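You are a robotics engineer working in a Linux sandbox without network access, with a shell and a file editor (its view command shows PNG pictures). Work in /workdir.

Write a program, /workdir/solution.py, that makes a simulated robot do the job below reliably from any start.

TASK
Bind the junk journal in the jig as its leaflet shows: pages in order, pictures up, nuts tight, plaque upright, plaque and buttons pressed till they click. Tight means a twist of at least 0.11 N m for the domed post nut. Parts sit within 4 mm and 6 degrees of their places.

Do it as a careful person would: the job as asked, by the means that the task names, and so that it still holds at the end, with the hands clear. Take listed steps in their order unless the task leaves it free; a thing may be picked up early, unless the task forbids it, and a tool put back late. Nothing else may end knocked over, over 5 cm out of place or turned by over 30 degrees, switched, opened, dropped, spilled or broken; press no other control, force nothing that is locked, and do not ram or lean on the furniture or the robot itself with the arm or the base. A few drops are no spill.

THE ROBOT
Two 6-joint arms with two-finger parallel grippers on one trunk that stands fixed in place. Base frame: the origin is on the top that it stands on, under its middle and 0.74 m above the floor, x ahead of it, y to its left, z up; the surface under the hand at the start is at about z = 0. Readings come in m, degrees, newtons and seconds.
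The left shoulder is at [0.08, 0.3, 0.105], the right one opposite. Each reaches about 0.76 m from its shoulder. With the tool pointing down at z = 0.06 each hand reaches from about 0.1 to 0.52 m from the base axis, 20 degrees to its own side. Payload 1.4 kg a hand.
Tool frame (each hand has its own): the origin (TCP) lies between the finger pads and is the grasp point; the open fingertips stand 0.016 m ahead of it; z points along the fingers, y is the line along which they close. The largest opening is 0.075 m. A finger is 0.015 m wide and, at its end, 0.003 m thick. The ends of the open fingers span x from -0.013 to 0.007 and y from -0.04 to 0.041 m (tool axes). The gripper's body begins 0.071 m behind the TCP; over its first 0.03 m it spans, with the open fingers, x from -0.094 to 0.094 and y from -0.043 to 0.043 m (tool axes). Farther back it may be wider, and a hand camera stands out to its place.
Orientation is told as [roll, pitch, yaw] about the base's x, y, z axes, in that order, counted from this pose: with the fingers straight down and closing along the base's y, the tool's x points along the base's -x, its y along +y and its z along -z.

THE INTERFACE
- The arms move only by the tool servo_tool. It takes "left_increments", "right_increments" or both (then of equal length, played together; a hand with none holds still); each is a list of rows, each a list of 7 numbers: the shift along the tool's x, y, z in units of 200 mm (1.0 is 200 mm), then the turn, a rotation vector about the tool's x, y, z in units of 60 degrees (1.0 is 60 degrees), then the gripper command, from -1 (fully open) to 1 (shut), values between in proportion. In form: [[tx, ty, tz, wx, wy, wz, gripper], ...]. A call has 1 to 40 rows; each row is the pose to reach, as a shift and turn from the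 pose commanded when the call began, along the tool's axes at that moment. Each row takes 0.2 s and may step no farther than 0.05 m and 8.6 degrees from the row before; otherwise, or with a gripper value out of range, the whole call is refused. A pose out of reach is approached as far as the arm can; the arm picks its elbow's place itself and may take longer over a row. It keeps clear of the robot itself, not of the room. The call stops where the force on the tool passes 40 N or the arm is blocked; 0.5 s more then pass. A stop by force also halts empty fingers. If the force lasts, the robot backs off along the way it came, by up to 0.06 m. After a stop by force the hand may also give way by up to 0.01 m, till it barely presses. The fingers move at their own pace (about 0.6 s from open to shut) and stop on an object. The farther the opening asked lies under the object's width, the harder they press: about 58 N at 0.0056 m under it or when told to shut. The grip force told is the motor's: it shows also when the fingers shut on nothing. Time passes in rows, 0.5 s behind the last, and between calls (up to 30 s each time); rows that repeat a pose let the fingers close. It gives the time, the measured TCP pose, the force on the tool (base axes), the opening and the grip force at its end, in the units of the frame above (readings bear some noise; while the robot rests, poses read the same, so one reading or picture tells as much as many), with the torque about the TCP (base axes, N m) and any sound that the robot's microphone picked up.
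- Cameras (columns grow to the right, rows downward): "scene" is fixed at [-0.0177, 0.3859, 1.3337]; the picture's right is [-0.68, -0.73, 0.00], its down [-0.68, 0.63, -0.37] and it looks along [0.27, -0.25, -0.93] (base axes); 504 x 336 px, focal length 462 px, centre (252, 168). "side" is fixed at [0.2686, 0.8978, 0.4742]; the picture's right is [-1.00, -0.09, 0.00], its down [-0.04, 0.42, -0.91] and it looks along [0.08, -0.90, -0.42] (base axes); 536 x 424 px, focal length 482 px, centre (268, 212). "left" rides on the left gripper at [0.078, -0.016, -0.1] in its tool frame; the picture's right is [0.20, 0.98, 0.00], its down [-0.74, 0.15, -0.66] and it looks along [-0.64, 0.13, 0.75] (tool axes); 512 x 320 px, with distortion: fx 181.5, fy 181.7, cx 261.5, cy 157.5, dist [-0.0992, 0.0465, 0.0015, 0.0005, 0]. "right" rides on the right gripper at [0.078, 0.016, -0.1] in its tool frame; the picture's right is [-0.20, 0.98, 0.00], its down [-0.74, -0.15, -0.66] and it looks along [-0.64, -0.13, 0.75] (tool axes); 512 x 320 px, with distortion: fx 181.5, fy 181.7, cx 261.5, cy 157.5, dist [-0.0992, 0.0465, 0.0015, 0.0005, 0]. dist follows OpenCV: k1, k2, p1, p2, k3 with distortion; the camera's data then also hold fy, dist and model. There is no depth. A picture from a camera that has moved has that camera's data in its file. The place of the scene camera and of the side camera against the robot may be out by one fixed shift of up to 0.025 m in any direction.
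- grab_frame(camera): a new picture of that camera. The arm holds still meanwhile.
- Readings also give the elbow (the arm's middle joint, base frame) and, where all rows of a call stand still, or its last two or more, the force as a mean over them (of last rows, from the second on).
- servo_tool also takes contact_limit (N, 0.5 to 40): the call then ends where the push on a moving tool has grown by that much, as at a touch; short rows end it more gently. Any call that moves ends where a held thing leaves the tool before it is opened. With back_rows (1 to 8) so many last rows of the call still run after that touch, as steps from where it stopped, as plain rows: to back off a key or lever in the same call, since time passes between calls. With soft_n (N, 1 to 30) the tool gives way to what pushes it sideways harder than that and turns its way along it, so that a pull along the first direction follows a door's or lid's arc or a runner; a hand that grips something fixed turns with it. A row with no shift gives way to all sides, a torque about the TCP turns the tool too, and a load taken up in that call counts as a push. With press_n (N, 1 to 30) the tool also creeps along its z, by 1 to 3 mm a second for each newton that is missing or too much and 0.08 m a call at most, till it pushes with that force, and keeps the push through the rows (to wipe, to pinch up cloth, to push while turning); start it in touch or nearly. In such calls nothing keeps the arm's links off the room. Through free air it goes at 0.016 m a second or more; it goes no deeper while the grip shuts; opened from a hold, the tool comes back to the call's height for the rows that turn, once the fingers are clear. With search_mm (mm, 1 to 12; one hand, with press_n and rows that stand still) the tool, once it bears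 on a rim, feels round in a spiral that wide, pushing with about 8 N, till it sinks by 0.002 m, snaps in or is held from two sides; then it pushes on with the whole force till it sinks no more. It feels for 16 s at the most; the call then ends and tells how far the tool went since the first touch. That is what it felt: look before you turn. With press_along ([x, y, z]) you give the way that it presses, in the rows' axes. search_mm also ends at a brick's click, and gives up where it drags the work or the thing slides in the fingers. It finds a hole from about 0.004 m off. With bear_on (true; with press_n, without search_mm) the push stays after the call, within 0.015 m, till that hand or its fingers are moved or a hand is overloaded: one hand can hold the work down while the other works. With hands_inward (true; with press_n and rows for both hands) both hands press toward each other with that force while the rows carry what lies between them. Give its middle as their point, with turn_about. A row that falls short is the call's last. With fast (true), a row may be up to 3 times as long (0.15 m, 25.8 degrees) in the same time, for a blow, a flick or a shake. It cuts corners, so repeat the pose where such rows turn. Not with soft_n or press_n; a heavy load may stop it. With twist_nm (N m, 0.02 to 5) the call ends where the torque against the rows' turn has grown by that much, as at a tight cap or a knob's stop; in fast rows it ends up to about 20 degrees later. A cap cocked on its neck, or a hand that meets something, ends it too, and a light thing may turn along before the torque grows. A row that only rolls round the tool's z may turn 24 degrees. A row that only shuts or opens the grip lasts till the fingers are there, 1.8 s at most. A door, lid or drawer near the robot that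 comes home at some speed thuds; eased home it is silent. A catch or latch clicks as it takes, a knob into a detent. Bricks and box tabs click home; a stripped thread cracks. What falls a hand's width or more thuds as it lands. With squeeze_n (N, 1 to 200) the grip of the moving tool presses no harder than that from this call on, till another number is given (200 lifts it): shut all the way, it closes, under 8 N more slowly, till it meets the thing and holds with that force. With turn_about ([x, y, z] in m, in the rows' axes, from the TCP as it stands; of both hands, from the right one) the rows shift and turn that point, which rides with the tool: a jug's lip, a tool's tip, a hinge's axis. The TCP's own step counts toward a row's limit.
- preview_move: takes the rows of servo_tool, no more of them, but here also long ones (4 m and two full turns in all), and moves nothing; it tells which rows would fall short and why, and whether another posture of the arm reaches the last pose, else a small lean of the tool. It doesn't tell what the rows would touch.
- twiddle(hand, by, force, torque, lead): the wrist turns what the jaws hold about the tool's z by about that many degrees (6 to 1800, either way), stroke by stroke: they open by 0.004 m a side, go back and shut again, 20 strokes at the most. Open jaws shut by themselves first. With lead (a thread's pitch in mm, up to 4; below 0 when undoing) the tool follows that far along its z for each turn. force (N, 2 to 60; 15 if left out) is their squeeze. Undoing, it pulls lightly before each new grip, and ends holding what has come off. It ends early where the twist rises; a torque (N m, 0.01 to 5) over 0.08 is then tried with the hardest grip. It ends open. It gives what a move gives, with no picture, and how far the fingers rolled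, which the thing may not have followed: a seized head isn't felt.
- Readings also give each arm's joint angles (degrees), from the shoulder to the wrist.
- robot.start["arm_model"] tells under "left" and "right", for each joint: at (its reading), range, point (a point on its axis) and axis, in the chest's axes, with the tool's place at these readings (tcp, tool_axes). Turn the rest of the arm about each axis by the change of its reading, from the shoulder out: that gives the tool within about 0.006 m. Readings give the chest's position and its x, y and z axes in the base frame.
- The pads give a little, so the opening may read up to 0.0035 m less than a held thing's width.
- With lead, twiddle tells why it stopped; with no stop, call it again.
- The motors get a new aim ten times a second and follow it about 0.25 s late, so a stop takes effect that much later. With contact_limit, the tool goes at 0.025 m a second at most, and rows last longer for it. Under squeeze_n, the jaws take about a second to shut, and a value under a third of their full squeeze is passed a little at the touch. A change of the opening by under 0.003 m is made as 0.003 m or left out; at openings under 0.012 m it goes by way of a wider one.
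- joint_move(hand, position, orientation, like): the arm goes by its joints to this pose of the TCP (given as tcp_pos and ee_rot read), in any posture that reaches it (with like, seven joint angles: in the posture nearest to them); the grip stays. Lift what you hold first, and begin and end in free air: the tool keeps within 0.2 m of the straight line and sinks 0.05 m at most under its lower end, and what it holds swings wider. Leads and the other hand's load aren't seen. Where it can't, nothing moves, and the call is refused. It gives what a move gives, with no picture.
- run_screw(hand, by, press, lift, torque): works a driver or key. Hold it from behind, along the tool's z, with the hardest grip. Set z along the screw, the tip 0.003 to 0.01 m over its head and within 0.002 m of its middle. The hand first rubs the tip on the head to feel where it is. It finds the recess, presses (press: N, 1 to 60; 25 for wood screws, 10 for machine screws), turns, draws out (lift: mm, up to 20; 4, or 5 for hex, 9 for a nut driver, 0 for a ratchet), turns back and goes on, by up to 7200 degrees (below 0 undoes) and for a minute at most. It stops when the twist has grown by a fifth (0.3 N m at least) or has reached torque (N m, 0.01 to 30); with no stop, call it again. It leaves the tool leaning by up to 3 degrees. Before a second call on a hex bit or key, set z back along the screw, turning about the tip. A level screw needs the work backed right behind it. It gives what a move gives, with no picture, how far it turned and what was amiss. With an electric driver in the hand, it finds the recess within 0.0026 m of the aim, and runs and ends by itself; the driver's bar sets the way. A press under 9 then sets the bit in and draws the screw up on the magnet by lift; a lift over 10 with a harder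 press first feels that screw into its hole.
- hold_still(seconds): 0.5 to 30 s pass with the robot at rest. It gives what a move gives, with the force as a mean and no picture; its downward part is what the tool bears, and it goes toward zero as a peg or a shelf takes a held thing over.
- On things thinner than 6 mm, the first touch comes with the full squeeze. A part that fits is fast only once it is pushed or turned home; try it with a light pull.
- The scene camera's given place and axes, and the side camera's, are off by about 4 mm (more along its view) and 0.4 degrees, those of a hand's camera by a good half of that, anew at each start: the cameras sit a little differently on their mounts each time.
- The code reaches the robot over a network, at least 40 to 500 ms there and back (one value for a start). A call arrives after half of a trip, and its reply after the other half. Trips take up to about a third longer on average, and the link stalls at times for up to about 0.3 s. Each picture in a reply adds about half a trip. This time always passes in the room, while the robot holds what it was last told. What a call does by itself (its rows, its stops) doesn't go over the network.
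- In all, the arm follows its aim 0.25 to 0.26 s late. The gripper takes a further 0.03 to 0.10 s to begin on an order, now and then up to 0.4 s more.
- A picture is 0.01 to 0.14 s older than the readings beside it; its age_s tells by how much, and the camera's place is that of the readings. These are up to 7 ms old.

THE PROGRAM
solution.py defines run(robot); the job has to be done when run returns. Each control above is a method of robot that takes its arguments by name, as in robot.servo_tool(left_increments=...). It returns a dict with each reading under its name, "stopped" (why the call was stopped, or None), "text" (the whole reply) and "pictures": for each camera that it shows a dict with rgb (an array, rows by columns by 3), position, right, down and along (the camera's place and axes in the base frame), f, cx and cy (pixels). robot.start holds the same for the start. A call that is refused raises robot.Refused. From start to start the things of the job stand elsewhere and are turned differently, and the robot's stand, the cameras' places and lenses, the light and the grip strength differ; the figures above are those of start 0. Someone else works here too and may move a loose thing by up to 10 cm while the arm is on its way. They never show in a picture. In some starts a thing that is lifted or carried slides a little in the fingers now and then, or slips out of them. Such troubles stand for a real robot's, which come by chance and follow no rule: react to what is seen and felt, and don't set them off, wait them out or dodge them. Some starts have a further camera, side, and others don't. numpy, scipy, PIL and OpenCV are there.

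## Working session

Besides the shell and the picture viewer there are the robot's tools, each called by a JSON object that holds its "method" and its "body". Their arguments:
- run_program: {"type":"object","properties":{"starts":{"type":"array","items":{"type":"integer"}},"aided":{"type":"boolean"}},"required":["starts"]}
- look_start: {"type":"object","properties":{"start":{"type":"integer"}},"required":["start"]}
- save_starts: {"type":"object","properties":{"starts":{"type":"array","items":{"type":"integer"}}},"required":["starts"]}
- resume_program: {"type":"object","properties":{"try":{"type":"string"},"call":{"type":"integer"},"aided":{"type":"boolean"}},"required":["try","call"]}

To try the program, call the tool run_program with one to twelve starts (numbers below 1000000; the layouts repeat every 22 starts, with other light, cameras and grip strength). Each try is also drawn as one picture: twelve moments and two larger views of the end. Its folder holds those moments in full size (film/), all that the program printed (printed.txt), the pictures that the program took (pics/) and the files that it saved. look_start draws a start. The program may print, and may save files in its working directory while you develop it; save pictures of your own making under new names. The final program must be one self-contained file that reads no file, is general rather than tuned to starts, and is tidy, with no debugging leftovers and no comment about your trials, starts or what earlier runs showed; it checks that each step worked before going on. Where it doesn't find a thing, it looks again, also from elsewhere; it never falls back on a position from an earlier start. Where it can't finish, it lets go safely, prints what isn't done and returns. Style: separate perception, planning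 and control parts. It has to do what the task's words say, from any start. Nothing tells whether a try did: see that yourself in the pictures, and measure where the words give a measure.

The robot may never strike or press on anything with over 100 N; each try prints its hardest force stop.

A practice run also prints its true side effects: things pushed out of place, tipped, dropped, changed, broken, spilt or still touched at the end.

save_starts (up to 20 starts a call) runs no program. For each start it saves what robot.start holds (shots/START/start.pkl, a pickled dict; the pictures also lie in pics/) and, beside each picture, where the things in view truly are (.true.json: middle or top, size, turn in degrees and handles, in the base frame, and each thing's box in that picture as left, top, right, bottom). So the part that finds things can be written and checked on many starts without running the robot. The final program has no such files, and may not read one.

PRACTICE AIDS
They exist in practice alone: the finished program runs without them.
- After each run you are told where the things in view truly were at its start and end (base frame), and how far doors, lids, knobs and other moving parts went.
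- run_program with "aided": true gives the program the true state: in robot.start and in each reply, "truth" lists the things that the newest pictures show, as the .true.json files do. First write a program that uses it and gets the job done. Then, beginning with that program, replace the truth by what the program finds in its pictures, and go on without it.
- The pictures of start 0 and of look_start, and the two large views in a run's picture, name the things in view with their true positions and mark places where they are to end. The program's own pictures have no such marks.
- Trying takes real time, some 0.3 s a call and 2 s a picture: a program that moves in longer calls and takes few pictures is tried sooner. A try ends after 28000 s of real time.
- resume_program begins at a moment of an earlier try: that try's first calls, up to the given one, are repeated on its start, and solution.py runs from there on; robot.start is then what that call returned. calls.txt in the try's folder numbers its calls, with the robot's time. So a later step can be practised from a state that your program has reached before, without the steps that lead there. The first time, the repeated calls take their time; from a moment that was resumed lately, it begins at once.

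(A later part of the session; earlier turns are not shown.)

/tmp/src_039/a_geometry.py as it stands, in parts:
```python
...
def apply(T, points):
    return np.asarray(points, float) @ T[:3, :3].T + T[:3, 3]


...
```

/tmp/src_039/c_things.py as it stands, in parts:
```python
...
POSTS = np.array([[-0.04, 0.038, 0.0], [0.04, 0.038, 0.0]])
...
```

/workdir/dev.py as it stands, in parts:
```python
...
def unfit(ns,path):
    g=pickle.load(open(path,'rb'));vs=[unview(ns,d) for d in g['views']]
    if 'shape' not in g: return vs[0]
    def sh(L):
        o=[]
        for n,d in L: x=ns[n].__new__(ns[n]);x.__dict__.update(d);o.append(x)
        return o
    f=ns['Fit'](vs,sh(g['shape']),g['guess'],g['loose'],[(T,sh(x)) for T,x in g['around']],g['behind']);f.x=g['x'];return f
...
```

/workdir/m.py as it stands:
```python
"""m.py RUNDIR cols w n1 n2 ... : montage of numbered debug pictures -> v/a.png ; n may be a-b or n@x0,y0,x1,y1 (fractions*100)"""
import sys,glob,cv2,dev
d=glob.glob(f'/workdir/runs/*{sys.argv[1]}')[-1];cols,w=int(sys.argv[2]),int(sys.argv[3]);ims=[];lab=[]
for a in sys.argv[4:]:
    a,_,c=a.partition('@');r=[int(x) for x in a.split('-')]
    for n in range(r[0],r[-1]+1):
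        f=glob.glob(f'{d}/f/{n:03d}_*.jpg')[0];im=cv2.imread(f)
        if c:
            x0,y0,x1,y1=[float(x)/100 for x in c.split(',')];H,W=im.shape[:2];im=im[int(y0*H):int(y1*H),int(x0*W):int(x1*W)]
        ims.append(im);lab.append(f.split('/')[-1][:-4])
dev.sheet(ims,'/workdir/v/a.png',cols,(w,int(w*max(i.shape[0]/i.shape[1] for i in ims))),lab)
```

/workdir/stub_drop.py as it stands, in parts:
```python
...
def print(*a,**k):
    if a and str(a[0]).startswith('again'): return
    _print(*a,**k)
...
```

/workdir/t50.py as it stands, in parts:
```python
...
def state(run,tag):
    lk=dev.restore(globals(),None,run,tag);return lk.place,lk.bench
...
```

```bash
cd /workdir && cat src/c_things_small.py
```

```text
# =============================================================================
# Perception: the small parts, and all that is known of the bench
# =============================================================================

SEARCH_AREA = np.array([[-0.26, 0.215], [-0.22, 0.345]])
TRAY_SIZE = np.array([0.24, 0.15, 0.008])
CLAMP_SIZE = np.array([0.21, 0.022, 0.004])
TRAY_SEATS = [("strip", (0.045, 0.045, 0.016)), ("washer", (0.085, -0.035, 0.017)), ("washer", (0.04, -0.035, 0.017))]
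PART_SIZES = {"strip": (0.142, 0.022, 0.004), "washer": (0.018, 0.018, 0.002), "nut": (0.02, 0.02, 0.0175),
              "button": (0.02, 0.02, 0.007), "plaque": (0.024, 0.052, 0.008)}
LOOKS = {"strip": "strip", "washer": "brass", "nut": "brass", "button": "button", "plaque": "plaque"}
PART_MATCH = 0.17
PART_COUNTS = {"strip": 1, "brass": 4, "button": 2, "plaque": 1}

# How dark the plaque's face is, by the millimetre, as it looks when upright.
GREETINGS = np.array([[float(c) for c in row] for row in """
10000000000000000000000000000000000000000000011
10000000000000000000000000000000000000000000011
10000112110000000000000000111000000000000000011
10001234321000000000000111232100000000000000001
10012354432110000000111233343100100111111100001
10013553332222222222222576443222221233222211001
10014642123555555545655797664466643566656531001
10014653235677888789875786676688966888878741001
10013665556655798679864686676788866889878842001
10012478755543576456643565565666654799766631001
10001368633321233223322233333333322477533211001
10001466421110111111110111111111111465211100001
10001243210000000000000000000000001232100000001
10000111100000000000000000000000000111000000001
10000000000000000000000000000000000000000000001
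10000000000000000000000000000000000000000000001
11000000000000000000000000000000000000000001111
""".split()], np.float32)[::-1, ::-1]


class Part(NamedTuple):
    """A small part and the pose of the middle of its underside."""
    kind: str
    T: np.ndarray


class Hint(NamedTuple):
    """Something on the table that looks like a part: what it looks like, how much so, and how good the view was."""
    look: str
    strength: float
    T: np.ndarray
    quality: float


def part_shape(kind):
    size = PART_SIZES[kind]
    middle = size[2] / 2 * Z
    if kind == "strip":
        return [Block(middle, size, (80, 55, 48))] + [Round((x, 0, size[2]), 0.0057, 2e-5, UNKNOWN) for x in POSTS[:, 0]]
    if kind == "washer":
        return [Round(middle, size[0], size[2], (150, 120, 50), by_hue=True), Round(2 * middle, 0.0058, 2e-5, UNKNOWN)]
    if kind == "nut":
        return [Round(z * Z, diameter, height, (160, 115, 45), by_hue=True)
                for z, diameter, height in ((0.009, 0.02, 0.009), (0.00225, 0.013, 0.0045), (0.0148, 0.0085, 0.0026))]
    if kind == "button":
        return [Round(middle, size[0], size[2], (25, 100, 105), by_hue=True)]
    return [Block(middle, size, (75, 45, 35), (215, 205, 185))]


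def part_middle(part):
    return apply(part.T, PART_SIZES[part.kind][2] / 2 * Z)


def tilt_of(T):
    """Degrees by which the z axis is off the vertical."""
    return float(np.degrees(np.arccos(np.clip(T[2, 2], -1, 1))))


def tray_shape():
    return [Block(TRAY_SIZE[2] / 2 * Z, TRAY_SIZE, (205, 145, 85), by_hue=True)]


class Bench:
    """What is known of the things on the table."""

    def __init__(self, jig):
        self.jig, self.rack, self.tray = jig, None, None
        self.leans = dict.fromkeys(range(len(SLOTS)), LEAN)
        self.laid, self.mounted, self.hints = [], [], []

    def sheet_in(self, slot):
        return self.rack @ slot_pose(slot, self.leans[slot])

    def solids(self):
        """Poses and shapes of the jig, the rack and the parts on the journal."""
        rack = [] if self.rack is None else [(self.rack, rack_shape(self.leans))]
        return [(self.jig, jig_shape(self.laid)), *rack, *((part.T, part_shape(part.kind)) for part in self.mounted)]

    def ground(self, points):
        """Height of what lies flat under the points: the table, the tray, the jig's clamps, or the journal in the jig."""
        def over(T, size):
            return (np.abs(apply(inverse(T), points)[..., :2]) < np.array(size[:2]) / 2).all(-1)

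        low = [TRAY_SIZE[2] * over(self.tray, TRAY_SIZE), CLAMP_SIZE[2] * over(self.jig, CLAMP_SIZE)]
        high = [LINING * over(self.jig, JIG_SIZE), stack_top(self.laid) * over(self.jig, COVER_SIZE)]
        high += [(T[2, 3] + PART_SIZES[kind][2]) * over(T, PART_SIZES[kind]) for kind, T in self.mounted if kind == "strip"]
        return np.maximum(np.max(low, 0), np.max(high, 0) * (points[..., 2] > JIG_SIZE[2] - 0.005))

    def forget(self, look, point, radius=0.013):
        self.hints = [hint for hint in self.hints if hint.look != look or norm((hint.T[:3, 3] - point)[:2]) > radius]

    def expect(self, part):
        """Notes that a part is known to lie there."""
        self.forget(LOOKS[part.kind], part_middle(part))
        self.hints.append(Hint(LOOKS[part.kind], 5.0, level(pose(part_middle(part), part.T[:3, :3]), part.T[2, 3] + 0.008), 9.0))

    def take_in(self, view):
        """Takes over the hints of a view, wherever it shows the table about as well as the earlier views did."""
        round_about = 0.011 * np.array([X, Y, -X, -Y]) + 0.003 * Z
        self.hints = [hint for hint in self.hints if view_quality(view, self, hint.T[:3, 3] + round_about).min() < 0.7 * hint.quality]
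        self.hints += [new for new in spot_parts(view, self)
                       if all(old.look != new.look or norm((old.T - new.T)[:2, 3]) > 0.013 for old in self.hints)]

    def tray_parts(self):
        return [Part(kind, self.tray @ pose(seat)) for kind, seat in TRAY_SEATS]

    def likely_hints(self):
        """The strongest hints, as many of each look as there are parts still to be mounted."""
        left = Counter(PART_COUNTS) - Counter(LOOKS[part.kind] for part in self.mounted)
        ranked = sorted((hint for hint in self.hints if hint.strength > 1.3), key=lambda hint: -hint.strength)
        return [hint for look, count in left.items() for hint in [hint for hint in ranked if hint.look == look][:count]]


def find_bench(view):
    """The bench as a picture of the whole scene shows it, or None if the jig or the rack isn't seen well."""
    jig = find_on_table(view, jig_shape(), ((0.15, 0.45), (-0.36, 0.24)), [0], 3)
    note("scene jig", jig.T[:3, 3], jig.match)  #DBG
    if jig is None or jig.match < GOOD_MATCH - 0.03:
        return None
    x, y = jig.T[:2, 3]
    bench = Bench(flat_pose((x, y, 0), 0))
    rack = find_on_table(view, rack_shape(bench.leans), ((x - 0.1, x + 0.19), (y - 0.3, y - 0.16)), range(-30, 31, 6), 6)
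    show(rack, "scene_rack", rack.T[:3, 3] * 1e3, yaw_of(rack.T))  #DBG
    if rack is None or rack.match < GOOD_MATCH - 0.03:
        return None
    bench.rack = level(rack.T)
    return bench


def blobs(measure, valid, points, step, threshold):
    """Places where a measure stands out from its surroundings over the size of a small part, and by how many thresholds."""
    weight = valid.astype(np.float32)
    centre, surround = (cv2.GaussianBlur(measure * weight, (0, 0), s / step) / (cv2.GaussianBlur(weight, (0, 0), s / step) + 0.02)
                        for s in (0.004, 0.016))
    rise = (centre - surround) * valid / threshold
    peaks = (rise == ndimage.maximum_filter(rise, int(0.02 / step))) & (rise > 1)
    return [(strength, pose(point)) for strength, point in zip(rise[peaks], points[peaks])]


def lettering(light, valid, points, step):
    """Poses at which the brightness of a plan looks roughly like the plaque's word."""
    size = int(0.052 / step) | 1
    light = cv2.GaussianBlur(light, (0, 0), 0.0008 / step) - cv2.GaussianBlur(light, (0, 0), 0.012 / step)
    best, yaws = np.zeros_like(light), np.zeros_like(light)
    for yaw in range(0, 360, 8):
        M = cv2.getRotationMatrix2D(np.array(GREETINGS.shape[::-1]) / 2 - 0.5, yaw, 0.001 / step)
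        M[:, 2] += size // 2 + 0.5 - np.array(GREETINGS.shape[::-1]) / 2
        inside = np.float32(cv2.warpAffine(np.ones_like(GREETINGS), M, (size, size)) > 0.99)
        word = -cv2.warpAffine(GREETINGS, M, (size, size))
        word = (word - word[inside > 0].mean()) * inside
        mean, square = (cv2.filter2D(image, -1, inside / inside.sum()) for image in (light, light ** 2))
        score = cv2.filter2D(light, -1, word / norm(word)) / np.sqrt((np.abs(square - mean ** 2) + 0.001) * inside.sum())
        yaws[score > best] = yaw
        best = np.maximum(best, score)
    best *= ndimage.minimum_filter(valid, int(0.016 / step))
    peaks = (best == ndimage.maximum_filter(best, int(0.04 / step))) & (best > 0.6)
    return [flat_pose(point, yaw) for point, yaw in zip(points[peaks], yaws[peaks])]


def word_match(view, face):
    """How well the plaque's word is seen on the x-y plane of `face`, leaving out all that a plain stripe would show too."""
    def detail(image):
        image = image - image.mean(-1, keepdims=True)
        return image - image.mean(-2, keepdims=True)

    light = cv2.GaussianBlur(tones(view.plan(face, (0.0101, 0.0261), 0.001)[0])[..., 0], (0, 0), 0.7)
    seen, word = detail(np.lib.stride_tricks.sliding_window_view(light, GREETINGS.shape)), -detail(GREETINGS)
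    return float(((seen * word).sum((-1, -2)) / norm(word) / np.sqrt((seen ** 2 + 1e-4).sum((-1, -2)))).max())


def read_plaque(view, face):
    """How well the word is seen, in thresholds, and the pose of the face turned so that the word reads right."""
    match, face = max(((word_match(view, face @ flat_pose((0, 0, 0), yaw)), face @ flat_pose((0, 0, 0), yaw)) for yaw in (0, 180)),
                      key=lambda found: found[0])
    return match / 0.6, face


def view_quality(view, bench, points):
    """How well the view shows these points near the table: 0 if hidden, 1 from 0.3 m straight above."""
    clear = cast(view.eye, points.reshape(-1, 3), bench.solids(), UNKNOWN)[1].reshape(points.shape[:-1]) > 1.0
    distance = np.linalg.norm(points - view.eye, axis=-1)
    return (clear & view.shows(points)) * 0.3 * (view.eye[2] - points[..., 2]) ** 2 / distance ** 3


def spot_parts(view, bench, on_journal=False, step=0.0015):
    """Hints of brass, of buttons and of the plaque on the table round the jig, or else on the journal."""
    base, area = (stack_top(bench.laid), np.outer(JIG_SIZE[:2], (-0.5, 0.5))) if on_journal else (0.0, SEARCH_AREA)
    image, _, points = view.plan(bench.jig @ pose((*area.mean(1), base + 0.01)), np.ptp(area, axis=1) / 2, step)
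    valid = view_quality(view, bench, points) > 0.3
    if not valid.any():
        return []
    light, warmth, green = np.moveaxis(tones(image), -1, 0)
    found = {"brass": blobs((green - 0.05 * warmth) * (warmth > 0), valid, points, step, 0.06),
             "button": blobs(green - warmth, valid, points, step, 0.35),
             "plaque": [read_plaque(view, face) for face in lettering(light, valid, points, step)]}
    if on_journal:
        found["brass"] += blobs(-light, valid, points, step, 0.15)
    hints = []
    for look, places in found.items():
        for strength, T in (place for place in places if place[0] > 1):
            ray = view.eye - T[:3, 3]
            raised = shifted(T, ray / ray[2] * (bench.ground(T[:3, 3]) - base))
            hints.append(Hint(look, strength, raised, float(view_quality(view, bench, T[None, :3, 3])[0])))
    return hints


def spot_strip(view, near):
    """Hints of the strip on the table round a point."""
    fit = find_on_table(view, part_shape("strip"), [(middle - 0.14, middle + 0.14) for middle in near[:2]], range(0, 180, 6), 6)
    return [Hint("strip", 1 + fit.match, level(fit.T, 0.008), 9.0)] if fit and fit.match > PART_MATCH else []


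def resting(bench, kind, T):
    """The pose in which a part rests upright with its middle over T, or leans on an edge there."""
    size, foot = np.array(PART_SIZES[kind]), np.array(list(itertools.product(np.linspace(-1, 1, 9), repeat=2)))
    if size[0] == size[1]:
        foot = foot[np.linalg.norm(foot, axis=1) <= 1]
    foot = np.c_[foot * (0.005 if kind == "nut" else size[:2] / 2 - 0.0015), np.zeros(len(foot))]
    heights = bench.ground(apply(level(T, T[2, 3]), foot))
    if kind == "nut" or np.ptp(heights) == 0:
        return level(T, heights.max())
    height, *slope = linprog([1, 0, 0], -np.c_[np.ones(len(foot)), foot[:, :2]], -heights, bounds=[(0, 1), (-1, 1), (-1, 1)]).x
    R = rotation(np.cross(Z, [-slope[0], -slope[1], 1]) * np.sinc(np.arctan(norm(slope)) / np.pi) ** -1 / norm([*slope, 1]))
    return level(T, height + size[2] / 2) @ pose(R=R) @ pose(-size[2] / 2 * Z)


def stances(bench, kind, T):
    """The poses that a part may have if its middle is over T."""
    for seat in bench.tray_parts():
        if seat.kind == kind and norm((seat.T - T)[:2, 3]) < 0.008:
            return [level(T, seat.T[2, 3])]
    upright = resting(bench, kind, T)
    if kind != "nut":
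        return [upright]
    lying = [flat_pose(0.01 * Z, yaw) @ pose(R=turn(Y, 90)) @ pose(-0.009 * Z) for yaw in range(0, 360, 30)]
    return [upright] + [level(T, float(bench.ground(T[:3, 3]))) @ side for side in lying]


def surroundings(bench):
    return [*bench.solids(), (bench.tray, tray_shape())]


def refit_part(view, bench, part, shift, rise, tilt, yaw, tries=300):
    """Fits a lying part, given the doubts about its place, its height, its tilt and its yaw."""
    middle = PART_SIZES[part.kind][2] / 2 * Z
    yaw = 0 if PART_SIZES[part.kind][0] == PART_SIZES[part.kind][1] and tilt_of(part.T) < 1 else yaw
    loose = freedoms((shift, shift, rise), (tilt, tilt, yaw), part.T[:3, :3].T, middle)
    return Fit([view], part_shape(part.kind), part.T, loose, surroundings(bench), TABLE).search(tries, pixels=2.5)


def find_tray(view, bench):
    x, y = bench.jig[:2, 3]
    return find_on_table(view, tray_shape(), ((x - 0.15, x + 0.15), (y + 0.13, y + 0.28)), range(-42, 55, 6), 8)


def has_hole(view, washer):
    """Whether the middle of a round brass part is darker and less yellow than its rim, as it is on a washer."""
    face = washer @ pose(PART_SIZES["washer"][2] * Z)
    image, _, points = view.plan(face, (0.008, 0.008), 0.0005)
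    radius = np.linalg.norm(points - face[:3, 3], axis=-1)
    light, _, green = tones(image)[radius < 0.002].mean(0) - np.median(tones(image)[np.abs(radius - 0.0065) < 0.001], axis=0)
    return light < 0 and green < -0.065


def knurl_evidence(view, nut):
    """Above 0 where the stripes that a nut shows when it lies on its side run along the axis of this pose."""
    middle = part_middle(Part("nut", nut))
    facing = unit(view.eye - middle)
    across = unit(np.cross(nut[:3, 2], facing))
    image, _, points = view.plan(pose(middle, np.stack([across, np.cross(facing, across), facing], 1)), (0.008, 0.008), 0.0005)
    a, b = (slope[np.linalg.norm(points - middle, axis=-1) < 0.007] for slope in np.gradient(tones(image)[..., 0]))
    weight = 1 / (np.hypot(a, b) + 0.02)
    return float(weight @ (a * a - b * b) / (weight @ (a * a + b * b) + 1e-9)) - 0.33


def locate_lying(view, bench, kind, T):
    """The best fit of a part of that kind whose middle is near T."""
    fits = []
    for stance in stances(bench, kind, T):
        leans = kind != "nut" and (tilt_of(stance) > 1 or stance[2, 3] > LINING)
        fits.append(refit_part(view, bench, Part(kind, stance), 0.003, 0.002 if leans else 0.0005, 6 * leans, 8))
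    return max(fits, key=lambda fit: fit.match + (0.25 * knurl_evidence(view, fit.T) if tilt_of(fit.T) > 70 else 0))


def identify(view, bench, kind, T):
    """The part of that kind which the view shows near T, or None."""
    fit = locate_lying(view, bench, kind, T)
    show(fit, "lying_" + kind, round(tilt_of(fit.T)), fit.T[:3, 3] * 1e3)  #DBG
    part = Part(kind, fit.T)
    if fit.match < PART_MATCH:
        return None
    if LOOKS[kind] == "brass":
        washer = fit if kind == "washer" else locate_lying(view, bench, "washer", T)
        return part if (washer.match > PART_MATCH and has_hole(view, washer.T)) == (kind == "washer") else None
    if kind == "plaque":
        face = pose(PART_SIZES[kind][2] * Z)
        strength, top = read_plaque(view, part.T @ face)
        return Part(kind, top @ inverse(face)) if strength > 1.2 else None
    return part


def find_on_journal(view, bench, kind):
    """A part of that kind which has fallen on the journal, or None."""
    fixed = np.array([*apply(bench.jig, POSTS), *(part.T[:3, 3] for part in bench.mounted if part.kind != "strip")])
    hints = [hint for hint in spot_parts(view, bench, on_journal=True)
             if hint.look == LOOKS[kind] and np.linalg.norm((fixed - hint.T[:3, 3])[:, :2], axis=1).min() > 0.011]
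    fits = [locate_lying(view, bench, kind, hint.T) for hint in hints]
    for fit in fits: show(fit, "stray_" + kind, round(tilt_of(fit.T)), (fit.T - bench.jig)[:3, 3] * 1e3)  #DBG
    best = int(np.argmax([fit.match for fit in fits] + [PART_MATCH + 0.08]))
    return identify(view, bench, kind, hints[best].T) if best < len(fits) else None


def is_home(view, bench, part):
    """Whether the view shows the part on its seat."""
    jig = locate_jig(view, bench, around=[(part.T, part_shape(part.kind))])
    if jig.match > GOOD_MATCH - 0.08:
        view.T = bench.jig @ inverse(jig.T) @ view.T
    fit = refit_part(view, bench, part, 0.001, 0.0007, 0, 1.5)
    show(fit, "home_" + part.kind)  #DBG
    return fit.match > PART_MATCH - 0.02


def locate_in_hand(view, bench, part, tool, slip=0.0015):
    """Fits a held part, which may lie otherwise between the pads than thought, or have slid."""
    middle = PART_SIZES[part.kind][2] / 2 * Z
    loose = freedoms((slip + 0.0005, 0.0015, slip / 2), (0.5, 1200 * slip, 0 if part.kind in ("nut", "washer", "button") else 0.7),
                     part.T[:3, :3].T @ tool[:3, :3], middle)
    return Fit([view], part_shape(part.kind), part.T, loose, surroundings(bench)).search(600, pixels=2.5)
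```

```bash
cd /workdir && sed -n 745,894p runs/039_start95/log.txt | grep -v "^\[[0-9]* [0-9]*s c[0-9]*\] learn" | cut -c1-170 | grep -v peck | head -70; python m.py 039_start95 4 450 179 180 183 184 188 189 190 192 193 194 195 197
```

```text
[664 1563s c73] #178 held_strip match 0.43/156 d [ 0.9 -0.1  0.1] [-0.  -0.5 -0.1] tilt 0.636 mid -0.074 -0.067
[665 1568s c73] move r 14 q [ 16.   9. 105.  64.  90.  17.] err [-0.16  0.06  0.92 -0.8   0.19  0.  ] hd [ 1.  1.  1. -1. -1.  1.] mm [-0.8 -1.6 -4.2] [ 0.02 -0.09  0.01 
[665 1568s c73] rim -3.834 [2.1, -0.1, 6.9]
[666 1572s c73] move r 13 q [ 15.   9. 105.  64.  90.  16.] err [-0.04  0.6   1.58 -1.74  0.3   0.22] hd [-0.9  1.   1.  -1.   0.4 -0.9] mm [-0.7 -1.2 -9.6] [ 0.02 -0.09 
[667 1577s c73] move r 22 q [ 15.   9. 107.  63.  90.  16.] err [-0.36  0.25  0.68 -0.83 -0.01 -0.19] hd [ 0.9 -1.   1.  -0.6  0.9 -1. ] mm [ 0.4 -1.7 -4.1] [ 0.02 -0.09 
[669 1581s c73] move r 8 q [15.  8. 96. 74. 90. 15.] err [-0.11 -0.08  0.07 -0.23  0.08  0.11] hd [ 1.  -1.  -1.   1.   0.2 -1. ] mm [ 0.8 -0.5 -0.1] [ 0.02 -0.09  0.01  
[670 1581s c73] #179 home_strip match 0.53/166 d [-0.2 -0.5 -0.1] [0.  0.  0.2]
[670 1581s c73] checkpoint p1 670
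[672 1588s c74] move r 19 q [ 8. 24. 92. 59. 79. 87.] err [-0.16  0.32  0.01 -0.28  0.28  0.24] hd [-1.  1.  1.  1. -1.  1.] mm [ 1.5 -1.6 -2.3] [-0.02 -0.11  0.01 -0.03 
[673 1588s c75] #180 lying_washer match 0.49/40 d [-1.   2.1 -0. ] [0. 0. 0.] 0 [ 429.8 -141.6   17. ]
[674 1593s c77] grasp washer right True tip [ 0.   0.  -2.5] tool z [ 0.  0. -1.]
[675 1595s c77] move r 6 q [18. 27. 81. 69. 89. 94.] err [ 0.3   0.02  0.04 -0.09  0.36  0.14] hd [ 1.  1. -1.  1.  1.  1.] mm [-0.3  1.  -0.6] [-0.09  0.    0.   -0.09 -
[676 1595s c78] #181 ready_washer match 0.51/36 d [-0.5  0.9 -0. ] [0. 0. 0.]
[677 1598s c78] move r 4 q [18. 28. 87. 63. 90. 95.] err [-0.09 -0.07  0.25 -0.08  0.1  -0.02] hd [ 1.  1.  1. -1.  1.  1.] mm [-0.5 -1.1 -0.7] [-0.01  0.02  0.01 -0.11 -
[678 1600s c78] move r 6 q [18. 29. 90. 59. 90. 95.] err [-0.05 -0.08  0.02  0.09  0.08 -0.03] hd [ 1.  1.  1. -1.  1.  1.] mm [-0.1 -0.7  0.4] [-0.04  0.01  0.05 -0.11 -
[679 1600s c78] #182 at_washer [0.4246 1.1321 0.018 ]
[680 1602s c78] gripped 0.016 52.200
[681 1603s c78] move r 3 q [18. 29. 88. 61. 90. 95.] err [ 0.01 -0.38  0.11 -0.04  0.01  0.  ] hd [ 1.  -1.  -1.   1.   0.3  0.8] mm [-0.1  0.1  2. ] [-0.04  0.01  0.05 -
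[682 1605s c78] move r 6 q [18. 28. 82. 69. 90. 95.] err [-0.04  0.09 -0.62  0.55 -0.01 -0.05] hd [ 0.5 -1.  -1.   1.   0.3  0.4] mm [ 0.5 -0.1  2.2] [-0.04  0.01  0.05 -
[683 1611s c78] move r 25 q [ 19.  -0. 109.  68.  90.   6.] err [-0.03 -0.3  -0.02  0.3   0.12 -0.03] hd [ 1.  1.  1. -1.  1. -1.] mm [-0.9 -0.8  1.4] [-0.04 -0.02 -0.02 
[684 1611s c78] #183 jig match 0.30/500 d [-1.6  0.5  0.7] [-0.4  0.1  0.1]
[684 1611s c78] #184 held_washer match 0.45/30 d [-0.  -0.5  0.1] [-0.1 -0.   0. ] tilt 0.471 mid -0.184 -0.086
[685 1615s c78] move r 14 q [ 21.   1. 114.  64.  90.   7.] err [-0.01  0.17  1.05 -1.36 -0.05 -0.03] hd [ 1.  1.  1. -1.  1.  1.] mm [ 0.3  0.1 -5.4] [-0.05 -0.09 -0.03 
[685 1615s c78] rim -2.639 [2.5, 0.5, 8.1]
[686 1618s c78] move r 11 q [ 20.   0. 114.  63.  91.   6.] err [ 0.1   0.57  1.27 -1.51 -0.25 -0.09] hd [-0.9  1.   1.  -1.   0.8 -0.9] mm [-0.7  0.8 -7.7] [-0.05 -0.09 
[687 1623s c78] move r 20 q [ 20.  -0. 115.  63.  90.   7.] err [ 0.13  0.72  1.26 -1.24 -0.02 -0.18] hd [-1.   0.2 -0.2 -1.  -0.7 -1. ] mm [-1.6 -0.2 -8. ] [-0.05 -0.09 
[688 1628s c78] move r 20 q [ 20.  -1. 115.  62.  90.   6.] err [ 0.11  1.07  0.95 -0.85 -0.01  0.12] hd [-1.   0.2 -0.2 -1.  -0.7 -1. ] mm [-1.8 -0.2 -7.8] [-0.05 -0.09 
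[689 1633s c78] move r 20 q [ 20.   0. 114.  63.  90.   6.] err [ 0.05  0.79  1.16 -1.15  0.17 -0.18] hd [-1.   0.2 -0.2 -1.  -0.7 -1. ] mm [-1.2 -0.9 -7.8] [-0.05 -0.09 
[690 1638s c78] move r 21 q [ 20.  -0. 115.  63.  90.   6.] err [ 0.07  0.68  1.18 -1.46  0.14  0.  ] hd [-1.   0.2 -0.2 -1.   0.1 -1. ] mm [-0.1 -0.3 -7.7] [-0.05 -0.09 
[691 1643s c79] move r 20 q [ 20.  -0. 115.  63.  90.   6.] err [ 0.16  0.63  1.31 -1.37  0.16 -0.04] hd [-1.   0.2 -0.2 -1.   0.1 -1. ] mm [-1.1 -0.3 -7.9] [-0.05 -0.09 
[692 1648s c79] move r 20 q [ 20.   0. 114.  63.  90.   6.] err [ 0.03  0.76  1.15 -1.24  0.02 -0.16] hd [-1.   0.2 -0.2 -1.   0.2 -1. ] mm [-0.9 -0.5 -7.7] [-0.05 -0.09 
[693 1653s c79] move r 21 q [ 21.  -0. 115.  63.  91.   7.] err [-0.14  0.57  1.29 -1.56 -0.31 -0.12] hd [-1.   0.2 -0.2 -1.   0.1 -1. ] mm [-0.3  0.1 -7.7] [-0.05 -0.09 
[694 1658s c79] move r 21 q [ 20.  -0. 115.  63.  90.   6.] err [ 0.15  0.46  1.43 -1.46  0.24  0.07] hd [-1.   0.2 -0.2 -1.  -0.9 -1. ] mm [-1.3 -0.6 -7.8] [-0.05 -0.09 
[695 1663s c79] move r 21 q [ 20.  -0. 115.  63.  90.   7.] err [-0.01  0.69  1.27 -1.18 -0.22 -0.08] hd [-1.   0.2 -0.2 -1.   0.5 -1. ] mm [-1.8 -0.2 -7.9] [-0.05 -0.09 
[696 1668s c79] move r 21 q [ 20.   0. 115.  62.  90.   6.] err [ 0.03  0.67  0.75 -0.66 -0.15 -0.09] hd [-1.   0.2 -0.2 -1.  -0.3 -1. ] mm [-1.4 -0.  -5.5] [-0.05 -0.09 
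[697 1673s c79] move r 20 q [ 20.   0. 115.  62.  91.   6.] err [ 0.04  0.9   0.52 -0.77 -0.31  0.05] hd [-1.   0.2 -0.2 -1.  -0.4 -1. ] mm [-0.2  1.  -5.6] [-0.05 -0.09 
[698 1675s c79] move r 7 q [ 20.  -0. 109.  69.  90.   6.] err [ 0.05  0.02  0.18 -0.16 -0.04  0.15] hd [ 0.  -1.  -1.   1.  -1.   0.1] mm [-0.2  0.3 -0.8] [-0.05 -0.09 -
[699 1675s c79] #185 jig match 0.30/487 d [-1.8  0.4  0.8] [-0.4  0.1 -0.1]
[699 1675s c79] #186 held_washer match 0.44/29 d [ 0.6  0.6 -0.1] [ 0.1  0.  -0. ] tilt 0.402 mid -0.754 -0.174
[700 1680s c79] move r 14 q [ 19.   1. 114.  64.  91.   5.] err [-0.03 -0.12  1.16 -1.32 -0.18 -0.05] hd [-0.9  1.   1.  -1.   1.  -0.9] mm [-0.4  0.2 -4.7] [-0.05 -0.09 
[700 1680s c79] rim -3.291 [1.2, 0.3, 7.3]
[701 1683s c79] move r 11 q [ 20.   0. 114.  64.  91.   6.] err [-0.11  0.25  1.49 -1.64 -0.07 -0.01] hd [ 1.   1.   1.  -1.  -0.4  1. ] mm [-0.6 -0.5 -7.4] [-0.05 -0.09 
[702 1687s c79] move r 20 q [ 20.  -0. 115.  63.  90.   6.] err [ 0.3   0.87  1.   -1.    0.18 -0.01] hd [-1.   0.2 -0.2 -1.  -0.4 -1. ] mm [-1.4  0.1 -7.4] [-0.05 -0.09 
[703 1692s c79] move r 20 q [ 20.  -0. 115.  63.  91.   7.] err [-0.01  0.7   1.17 -1.18 -0.2  -0.24] hd [-1.   0.2 -0.2 -1.   0.1 -1. ] mm [-1.3 -0.2 -7.5] [-0.05 -0.09 
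[704 1697s c80] move r 20 q [ 20.   0. 114.  63.  91.   6.] err [ 0.01  0.44  1.34 -1.39 -0.21 -0.01] hd [-1.   0.2 -0.2 -1.  -0.3 -1. ] mm [-1.3  0.1 -7.4] [-0.05 -0.09 
[705 1702s c80] move r 20 q [ 20.   0. 114.  63.  91.   7.] err [ 0.09  0.62  1.21 -1.19 -0.04  0.1 ] hd [-1.   0.2 -0.2 -1.  -0.5 -1. ] mm [-1.5 -0.1 -7.4] [-0.05 -0.09 
[706 1707s c80] move r 21 q [ 21.  -0. 115.  63.  91.   7.] err [-0.01  0.72  1.07 -1.3  -0.49 -0.13] hd [-1.   0.2 -0.2 -1.  -0.5 -1. ] mm [-0.7  1.  -7.3] [-0.05 -0.09 
[707 1712s c80] move r 20 q [ 21.   0. 114.  63.  91.   7.] err [ 0.15  0.59  1.24 -1.19  0.09  0.22] hd [-1.   0.2 -0.2 -1.  -0.9 -1. ] mm [-1.6 -0.2 -7.4] [-0.05 -0.09 
[708 1717s c80] move r 21 q [ 20.  -0. 115.  63.  90.   6.] err [ 0.14  0.74  1.14 -1.05  0.34  0.02] hd [-1.   0.2 -0.2 -1.  -0.2 -1. ] mm [-1.4 -1.  -7.5] [-0.05 -0.09 
[709 1722s c80] move r 21 q [ 20.  -0. 115.  63.  91.   6.] err [ 0.05  0.48  1.24 -1.34 -0.29 -0.09] hd [-1.   0.2 -0.2 -1.   0.9 -1. ] mm [-1.1  0.5 -7.1] [-0.05 -0.09 
[710 1727s c80] move r 20 q [ 20.   0. 115.  63.  91.   6.] err [ 0.11  0.46  1.3  -1.25  0.09 -0.01] hd [-1.   0.2 -0.2 -1.  -0.9 -1. ] mm [-1.5 -0.4 -7.2] [-0.05 -0.09 
[711 1732s c80] move r 21 q [ 21.  -0. 115.  63.  91.   7.] err [ 0.02  0.65  1.1  -1.25 -0.09 -0.1 ] hd [-1.   0.2 -0.2 -1.  -0.6 -1. ] mm [-0.6 -0.1 -7.1] [-0.05 -0.09 
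[712 1737s c80] move r 20 q [ 20.  -1. 115.  63.  90.   7.] err [ 0.02  0.64  1.09 -1.37  0.17 -0.1 ] hd [-1.   0.2 -0.2 -1.  -0.5 -1. ] mm [ 0.1 -0.5 -7.1] [-0.05 -0.09 
[713 1739s c80] move r 8 q [ 20.  -0. 109.  69.  90.   6.] err [-0.01 -0.03 -0.02 -0.02  0.11 -0.14] hd [-1.   1.  -1.   1.   0.2 -1. ] mm [ 0.3 -0.4  0.2] [-0.05 -0.09 -
[714 1739s c80] #187 jig match 0.30/490 d [-1.  -2.1  0.1] [-0.4  0.  -0.2]
[714 1739s c80] #188 held_washer match 0.42/28 d [ 0.4  0.5 -0.1] [ 0.1  0.  -0. ] tilt 0.535 mid -1.029 -0.268
[715 1744s c80] move r 14 q [ 21.   1. 114.  64.  91.   8.] err [-0.18  0.    0.98 -1.04 -0.01 -0.28] hd [ 1.  1.  1. -1.  1.  1.] mm [-0.2 -1.1 -4.3] [-0.05 -0.09 -0.03 
[715 1744s c80] rim -3.731 [2.5, 0.0, 7.2]
[716 1747s c80] move r 11 q [ 20.   0. 115.  63.  91.   7.] err [-0.02  0.57  1.17 -1.38 -0.15 -0.13] hd [-0.9  1.   1.  -1.   1.  -0.9] mm [-0.5  0.  -7.2] [-0.05 -0.09 
[717 1752s c81] move r 20 q [ 20.  -0. 115.  63.  91.   7.] err [ 0.02  0.76  1.11 -1.09 -0.17 -0.15] hd [-1.   0.2 -0.2 -1.  -0.  -1. ] mm [-1.4 -0.1 -7.4] [-0.05 -0.09 
[718 1756s c81] move r 20 q [ 20.   1. 115.  63.  91.   7.] err [ 0.18  0.27  1.02 -0.87  0.04 -0.03] hd [-1.   0.2 -0.2 -0.9 -0.2 -1. ] mm [-1.8 -0.1 -5.2] [-0.05 -0.09 
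[719 1761s c81] move r 20 q [ 20.  -0. 115.  63.  91.   6.] err [ 0.08  0.81  1.02 -1.2   0.25  0.11] hd [-1.   0.2 -0.2 -0.9 -0.1 -1. ] mm [-0.3 -0.5 -7.4] [-0.05 -0.09 
[720 1766s c81] move r 20 q [ 20.  -0. 115.  63.  91.   7.] err [ 0.06  0.61  1.2  -1.28 -0.2   0.03] hd [-1.   0.2 -0.2 -0.9  0.6 -1. ] mm [-1.2  0.4 -7.4] [-0.05 -0.09 
[721 1771s c81] move r 21 q [ 20.  -0. 115.  63.  91.   6.] err [-0.03  0.59  1.19 -1.26 -0.01 -0.14] hd [-1.   0.2 -0.2 -1.  -0.3 -1. ] mm [-0.9 -0.6 -7.2] [-0.05 -0.09 
[722 1776s c81] move r 20 q [ 20.   0. 115.  63.  91.   6.] err [ 0.11  0.39  0.93 -0.68  0.14 -0.1 ] hd [-1.   0.2 -0.2 -0.9 -0.2 -1. ] mm [-1.9 -0.8 -5.2] [-0.05 -0.09 
[723 1781s c81] move r 21 q [ 20.  -1. 115.  63.  91.   7.] err [ 0.06  0.74  1.11 -1.2  -0.03  0.05] hd [-1.   0.2 -0.2 -1.  -0.2 -1. ] mm [-1.  -0.1 -7.4] [-0.05 -0.09 
[724 1786s c81] move r 21 q [ 20.  -0. 115.  63.  91.   6.] err [ 0.    0.63  1.18 -1.31  0.01 -0.11] hd [-1.   0.2 -0.2 -0.9 -0.  -1. ] mm [-0.7 -0.4 -7.4] [-0.05 -0.09 
[725 1791s c81] move r 21 q [ 20.   0. 115.  63.  91.   7.] err [-0.03  0.59  1.15 -1.22  0.   -0.12] hd [-1.   0.2 -0.2 -0.9 -0.2 -1. ] mm [-0.9 -0.6 -7.1] [-0.05 -0.09 
[726 1796s c81] move r 21 q [ 20.   0. 115.  63.  91.   6.] err [ 0.02  0.52  0.87 -0.6   0.15  0.04] hd [-1.   0.2 -0.2 -0.9 -0.  -1. ] mm [-1.9 -1.1 -5.4] [-0.05 -0.09 
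[727 1801s c81] move r 21 q [ 20.   0. 115.  63.  91.   7.] err [ 0.08  0.68  1.08 -1.13 -0.04  0.06] hd [-1.   0.2 -0.2 -0.9 -0.1 -1. ] mm [-1.1  0.  -7.1] [-0.05 -0.09 
```

View /workdir/v/a.png

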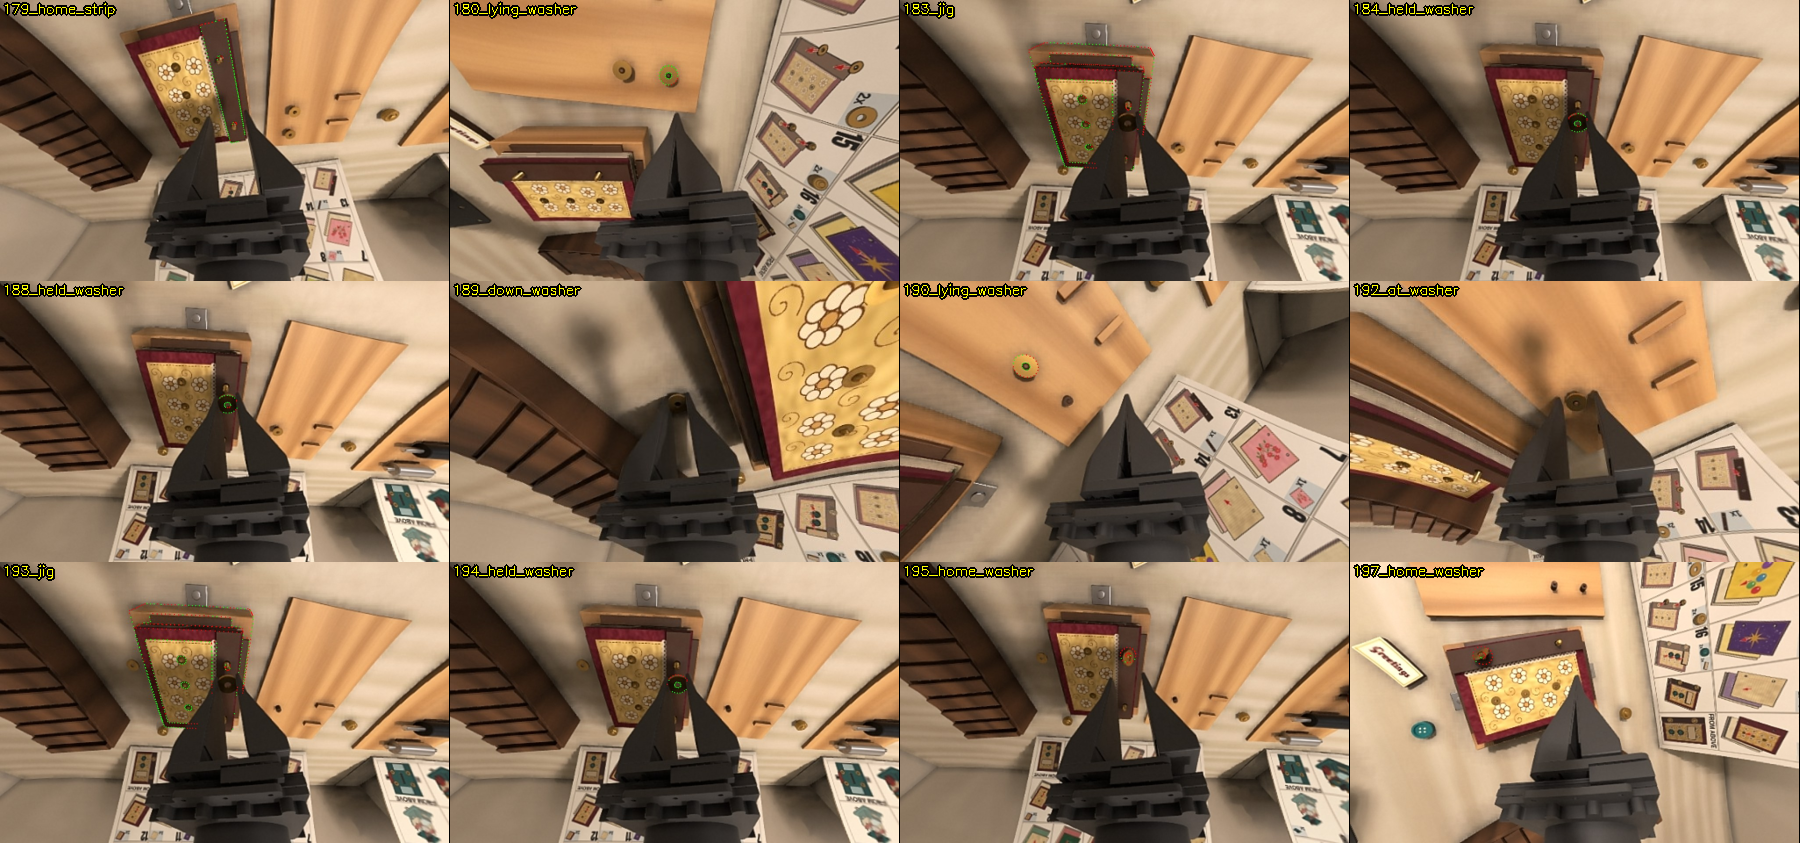

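```bash
cd /workdir && cat m.py | head -30; cat > t80.py <<'E'
from t50 import *
import pickle, cv2, glob
out=[]
for n in ['183','193','195','196','197','198']:
    f=glob.glob(f'runs/039_start95/f/{n}_*.pkl')[0]
    fit=dev.unfit(globals(),f)
    v=fit.views[0]
    pl,b=state('039_start95','p1')
    P=apply(b.jig,POSTS)
    print(n,P.round(4))
    break
print([a for a in dir(v) if not a.startswith('_')])
E
python t80.py; sed -n 1,140p src/b_vision.py
```

```text
"""m.py RUNDIR cols w n1 n2 ... : montage of numbered debug pictures -> v/a.png ; n may be a-b or n@x0,y0,x1,y1 (fractions*100)"""
import sys,glob,cv2,dev
d=glob.glob(f'/workdir/runs/*{sys.argv[1]}')[-1];cols,w=int(sys.argv[2]),int(sys.argv[3]);ims=[];lab=[]
for a in sys.argv[4:]:
    a,_,c=a.partition('@');r=[int(x) for x in a.split('-')]
    for n in range(r[0],r[-1]+1):
        f=glob.glob(f'{d}/f/{n:03d}_*.jpg')[0];im=cv2.imread(f)
        if c:
            x0,y0,x1,y1=[float(x)/100 for x in c.split(',')];H,W=im.shape[:2];im=im[int(y0*H):int(y1*H),int(x0*W):int(x1*W)]
        ims.append(im);lab.append(f.split('/')[-1][:-4])
dev.sheet(ims,'/workdir/v/a.png',cols,(w,int(w*max(i.shape[0]/i.shape[1] for i in ims))),lab)
# =============================================================================
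# Perception: pictures, shapes, and fitting a shape to its edges
# =============================================================================

UNKNOWN = (np.nan, np.nan, np.nan)


def tones(rgb):
    """Log brightness, warmth and greenness of colours; shadows change only the first."""
    r, g, b = np.moveaxis(np.log(np.asarray(rgb, np.float32) + 12), -1, 0)
    return np.stack([(r + g + b) / 3, r - b, 1.5 * (g - (r + b) / 2)], -1)


def sample(image, uv):
    """Bilinear samples of an image at pixel positions (..., 2)."""
    flat = np.asarray(uv, np.float32).reshape(-1, 2)
    count = len(flat)
    grid = np.resize(flat, (count // 512 + 1, 512, 2))
    out = cv2.remap(image, grid, None, cv2.INTER_LINEAR, borderMode=cv2.BORDER_REPLICATE)
    return out.reshape((-1,) + image.shape[2:])[:count].reshape(np.shape(uv)[:-1] + image.shape[2:])


def told_pose(picture):
    axes = np.stack([picture["right"], picture["down"], picture["along"]], 1)
    return pose(picture["position"], Rotation.from_matrix(axes).as_matrix())


class View:
    """One picture, its lens, the camera's pose T, and how far off the robot's own parts hide things in it."""

    def __init__(self, picture, T, robot_balls):
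        self.rgb = np.ascontiguousarray(picture["rgb"], np.float32)
        self.tones = tones(cv2.GaussianBlur(self.rgb, (0, 0), 0.6))
        self.f = np.array([picture["f"], picture.get("fy", picture["f"])], float)
        self.centre = np.array([picture["cx"], picture["cy"]], float)
        self.lens = np.array(picture.get("dist", np.zeros(5)), float)
        self.size = np.array(self.rgb.shape[1::-1])
        self.T = T
        u, v = np.meshgrid(*(np.arange(1, n + 2, 3) for n in self.size))
        along = self.rays(np.stack([u, v], -1)) @ (robot_balls[:, :3] - self.eye).T
        inside = robot_balls[:, 3] ** 2 - ((robot_balls[:, :3] - self.eye) ** 2).sum(1) + along ** 2
        entry = along - np.sqrt(np.maximum(inside, 0))
        self.robot_depth = np.where((inside > 0) & (entry > 0.012), entry, 9.0).min(1).reshape(u.shape)

    @property
    def eye(self):
        return self.T[:3, 3]

    def project(self, points):
        d = (np.asarray(points, float) - self.eye) @ self.T[:3, :3]
        depth = np.maximum(d[..., 2], 1e-3)
        x, y = np.clip(d[..., 0] / depth, -3, 3), np.clip(d[..., 1] / depth, -3, 3)
        k1, k2, p1, p2, k3 = self.lens
        r2 = x * x + y * y
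        gain = 1 + r2 * (k1 + r2 * (k2 + r2 * k3))
        return np.stack([x * gain + 2 * p1 * x * y + p2 * (r2 + 2 * x * x),
                         y * gain + p1 * (r2 + 2 * y * y) + 2 * p2 * x * y], -1) * self.f + self.centre

    def rays(self, uv):
        K = np.array([[self.f[0], 0, self.centre[0]], [0, self.f[1], self.centre[1]], [0, 0, 1]])
        xy = cv2.undistortPointsIter(np.asarray(uv, float).reshape(-1, 1, 2), K, self.lens, None, None,
                                     (cv2.TERM_CRITERIA_COUNT, 20, 0))[:, 0]
        return unit(np.c_[xy, np.ones(len(xy))] @ self.T[:3, :3].T)

    def open_at(self, uv, distance, border=3):
        """Whether something that far off would be seen at these pixels."""
        cell = np.clip(uv, 0, self.size - 1).astype(int) // 3
        within = ((uv >= border) & (uv <= self.size - 1 - border)).all(-1)
        return within & (self.robot_depth[cell[..., 1], cell[..., 0]] > distance + 0.004)

    def shows(self, points, border=3):
        return self.open_at(self.project(points), np.linalg.norm(points - self.eye, axis=-1), border)

    def plan(self, T, half, step):
        """The picture as seen square on to the x-y plane of T: rows along x, columns along y."""
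        x, y = (np.arange(-round(h / step), round(h / step) + 1) * step for h in half)
        points = apply(T, np.stack(np.broadcast_arrays(x[:, None], y[None], 0.0), -1))
        return sample(self.rgb, self.project(points)), self.shows(points, 1), points


class Block:
    """A box of one colour; `top` is that of its +z face. Edges that are found `by_hue` ignore shadows and gloss."""

    rim = False

    def __init__(self, centre, size, colour, top=None, R=None, edges=True, by_hue=False):
        self.T, self.half = pose(centre, R), np.asarray(size, float) / 2
        self.tones, self.edges, self.by_hue = tones([colour, top or colour]), edges, by_hue

    def outline(self, eye, spacing):
        points, tangents = [], []
        for a in range(3):
            count = int(2 * self.half[a] / spacing)
            b, c = (a + 1) % 3, (a + 2) % 3
            for sb in (-1, 1):
                for sc in (-1, 1):
                    if count and (sb * eye[b] > self.half[b] or sc * eye[c] > self.half[c]):
                        p = np.zeros((count, 3))
                        p[:, a] = ((np.arange(count) + 0.5) / count * 2 - 1) * self.half[a]
                        p[:, b], p[:, c] = sb * self.half[b], sc * self.half[c]
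                        points.append(p)
                        tangents.append(np.tile(np.eye(3)[a], (count, 1)))
        return points, tangents

    def hit(self, eye, rays):
        """Where rays from the eye enter, in ray lengths, and whether that is on the top."""
        with np.errstate(divide="ignore", invalid="ignore"):
            a, b = (-self.half - eye) / rays, (self.half - eye) / rays
        near, far = np.minimum(a, b), np.maximum(a, b)
        entry = near.max(1)
        return np.where((entry < far.min(1)) & (entry > 0), entry, np.inf), (near[:, 2] >= entry) & (eye[2] > 0)


class Card(Block):
    """A thin sheet whose cut edge is a light line."""

    rim = True

    def outline(self, eye, spacing):
        points, tangents = [], []
        for a in (0, 1):
            count = int(2 * self.half[a] / spacing) + 1
            for side in (-1, 1):
                p = np.zeros((count, 3))
                p[:, a] = ((np.arange(count) + 0.5) / count * 2 - 1) * self.half[a]
                p[:, 1 - a] = side * self.half[1 - a]
                p[:, 2] = 0 if side * eye[1 - a] > self.half[1 - a] else np.sign(eye[2]) * self.half[2]
                points.append(p)
                tangents.append(np.tile(np.eye(3)[a], (count, 1)))
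        return points, tangents


class Frame(Card):
    """A light line that is printed round a rectangle."""

    def hit(self, eye, rays):
        return np.full(len(rays), np.inf), np.zeros(len(rays), bool)

    def outline(self, eye, spacing):
        return super().outline(eye, spacing) if eye[2] > 0 else ([], [])Traceback (most recent call last):
  File "/workdir/t80.py", line 5, in <module>
    f=glob.glob(f'runs/039_start95/f/{n}_*.pkl')[0]
      ~~~~~~~~~~~~~~~~~~~~~~~~~~~~~~~~~~~~~~~~~~^^^
IndexError: list index out of range
```

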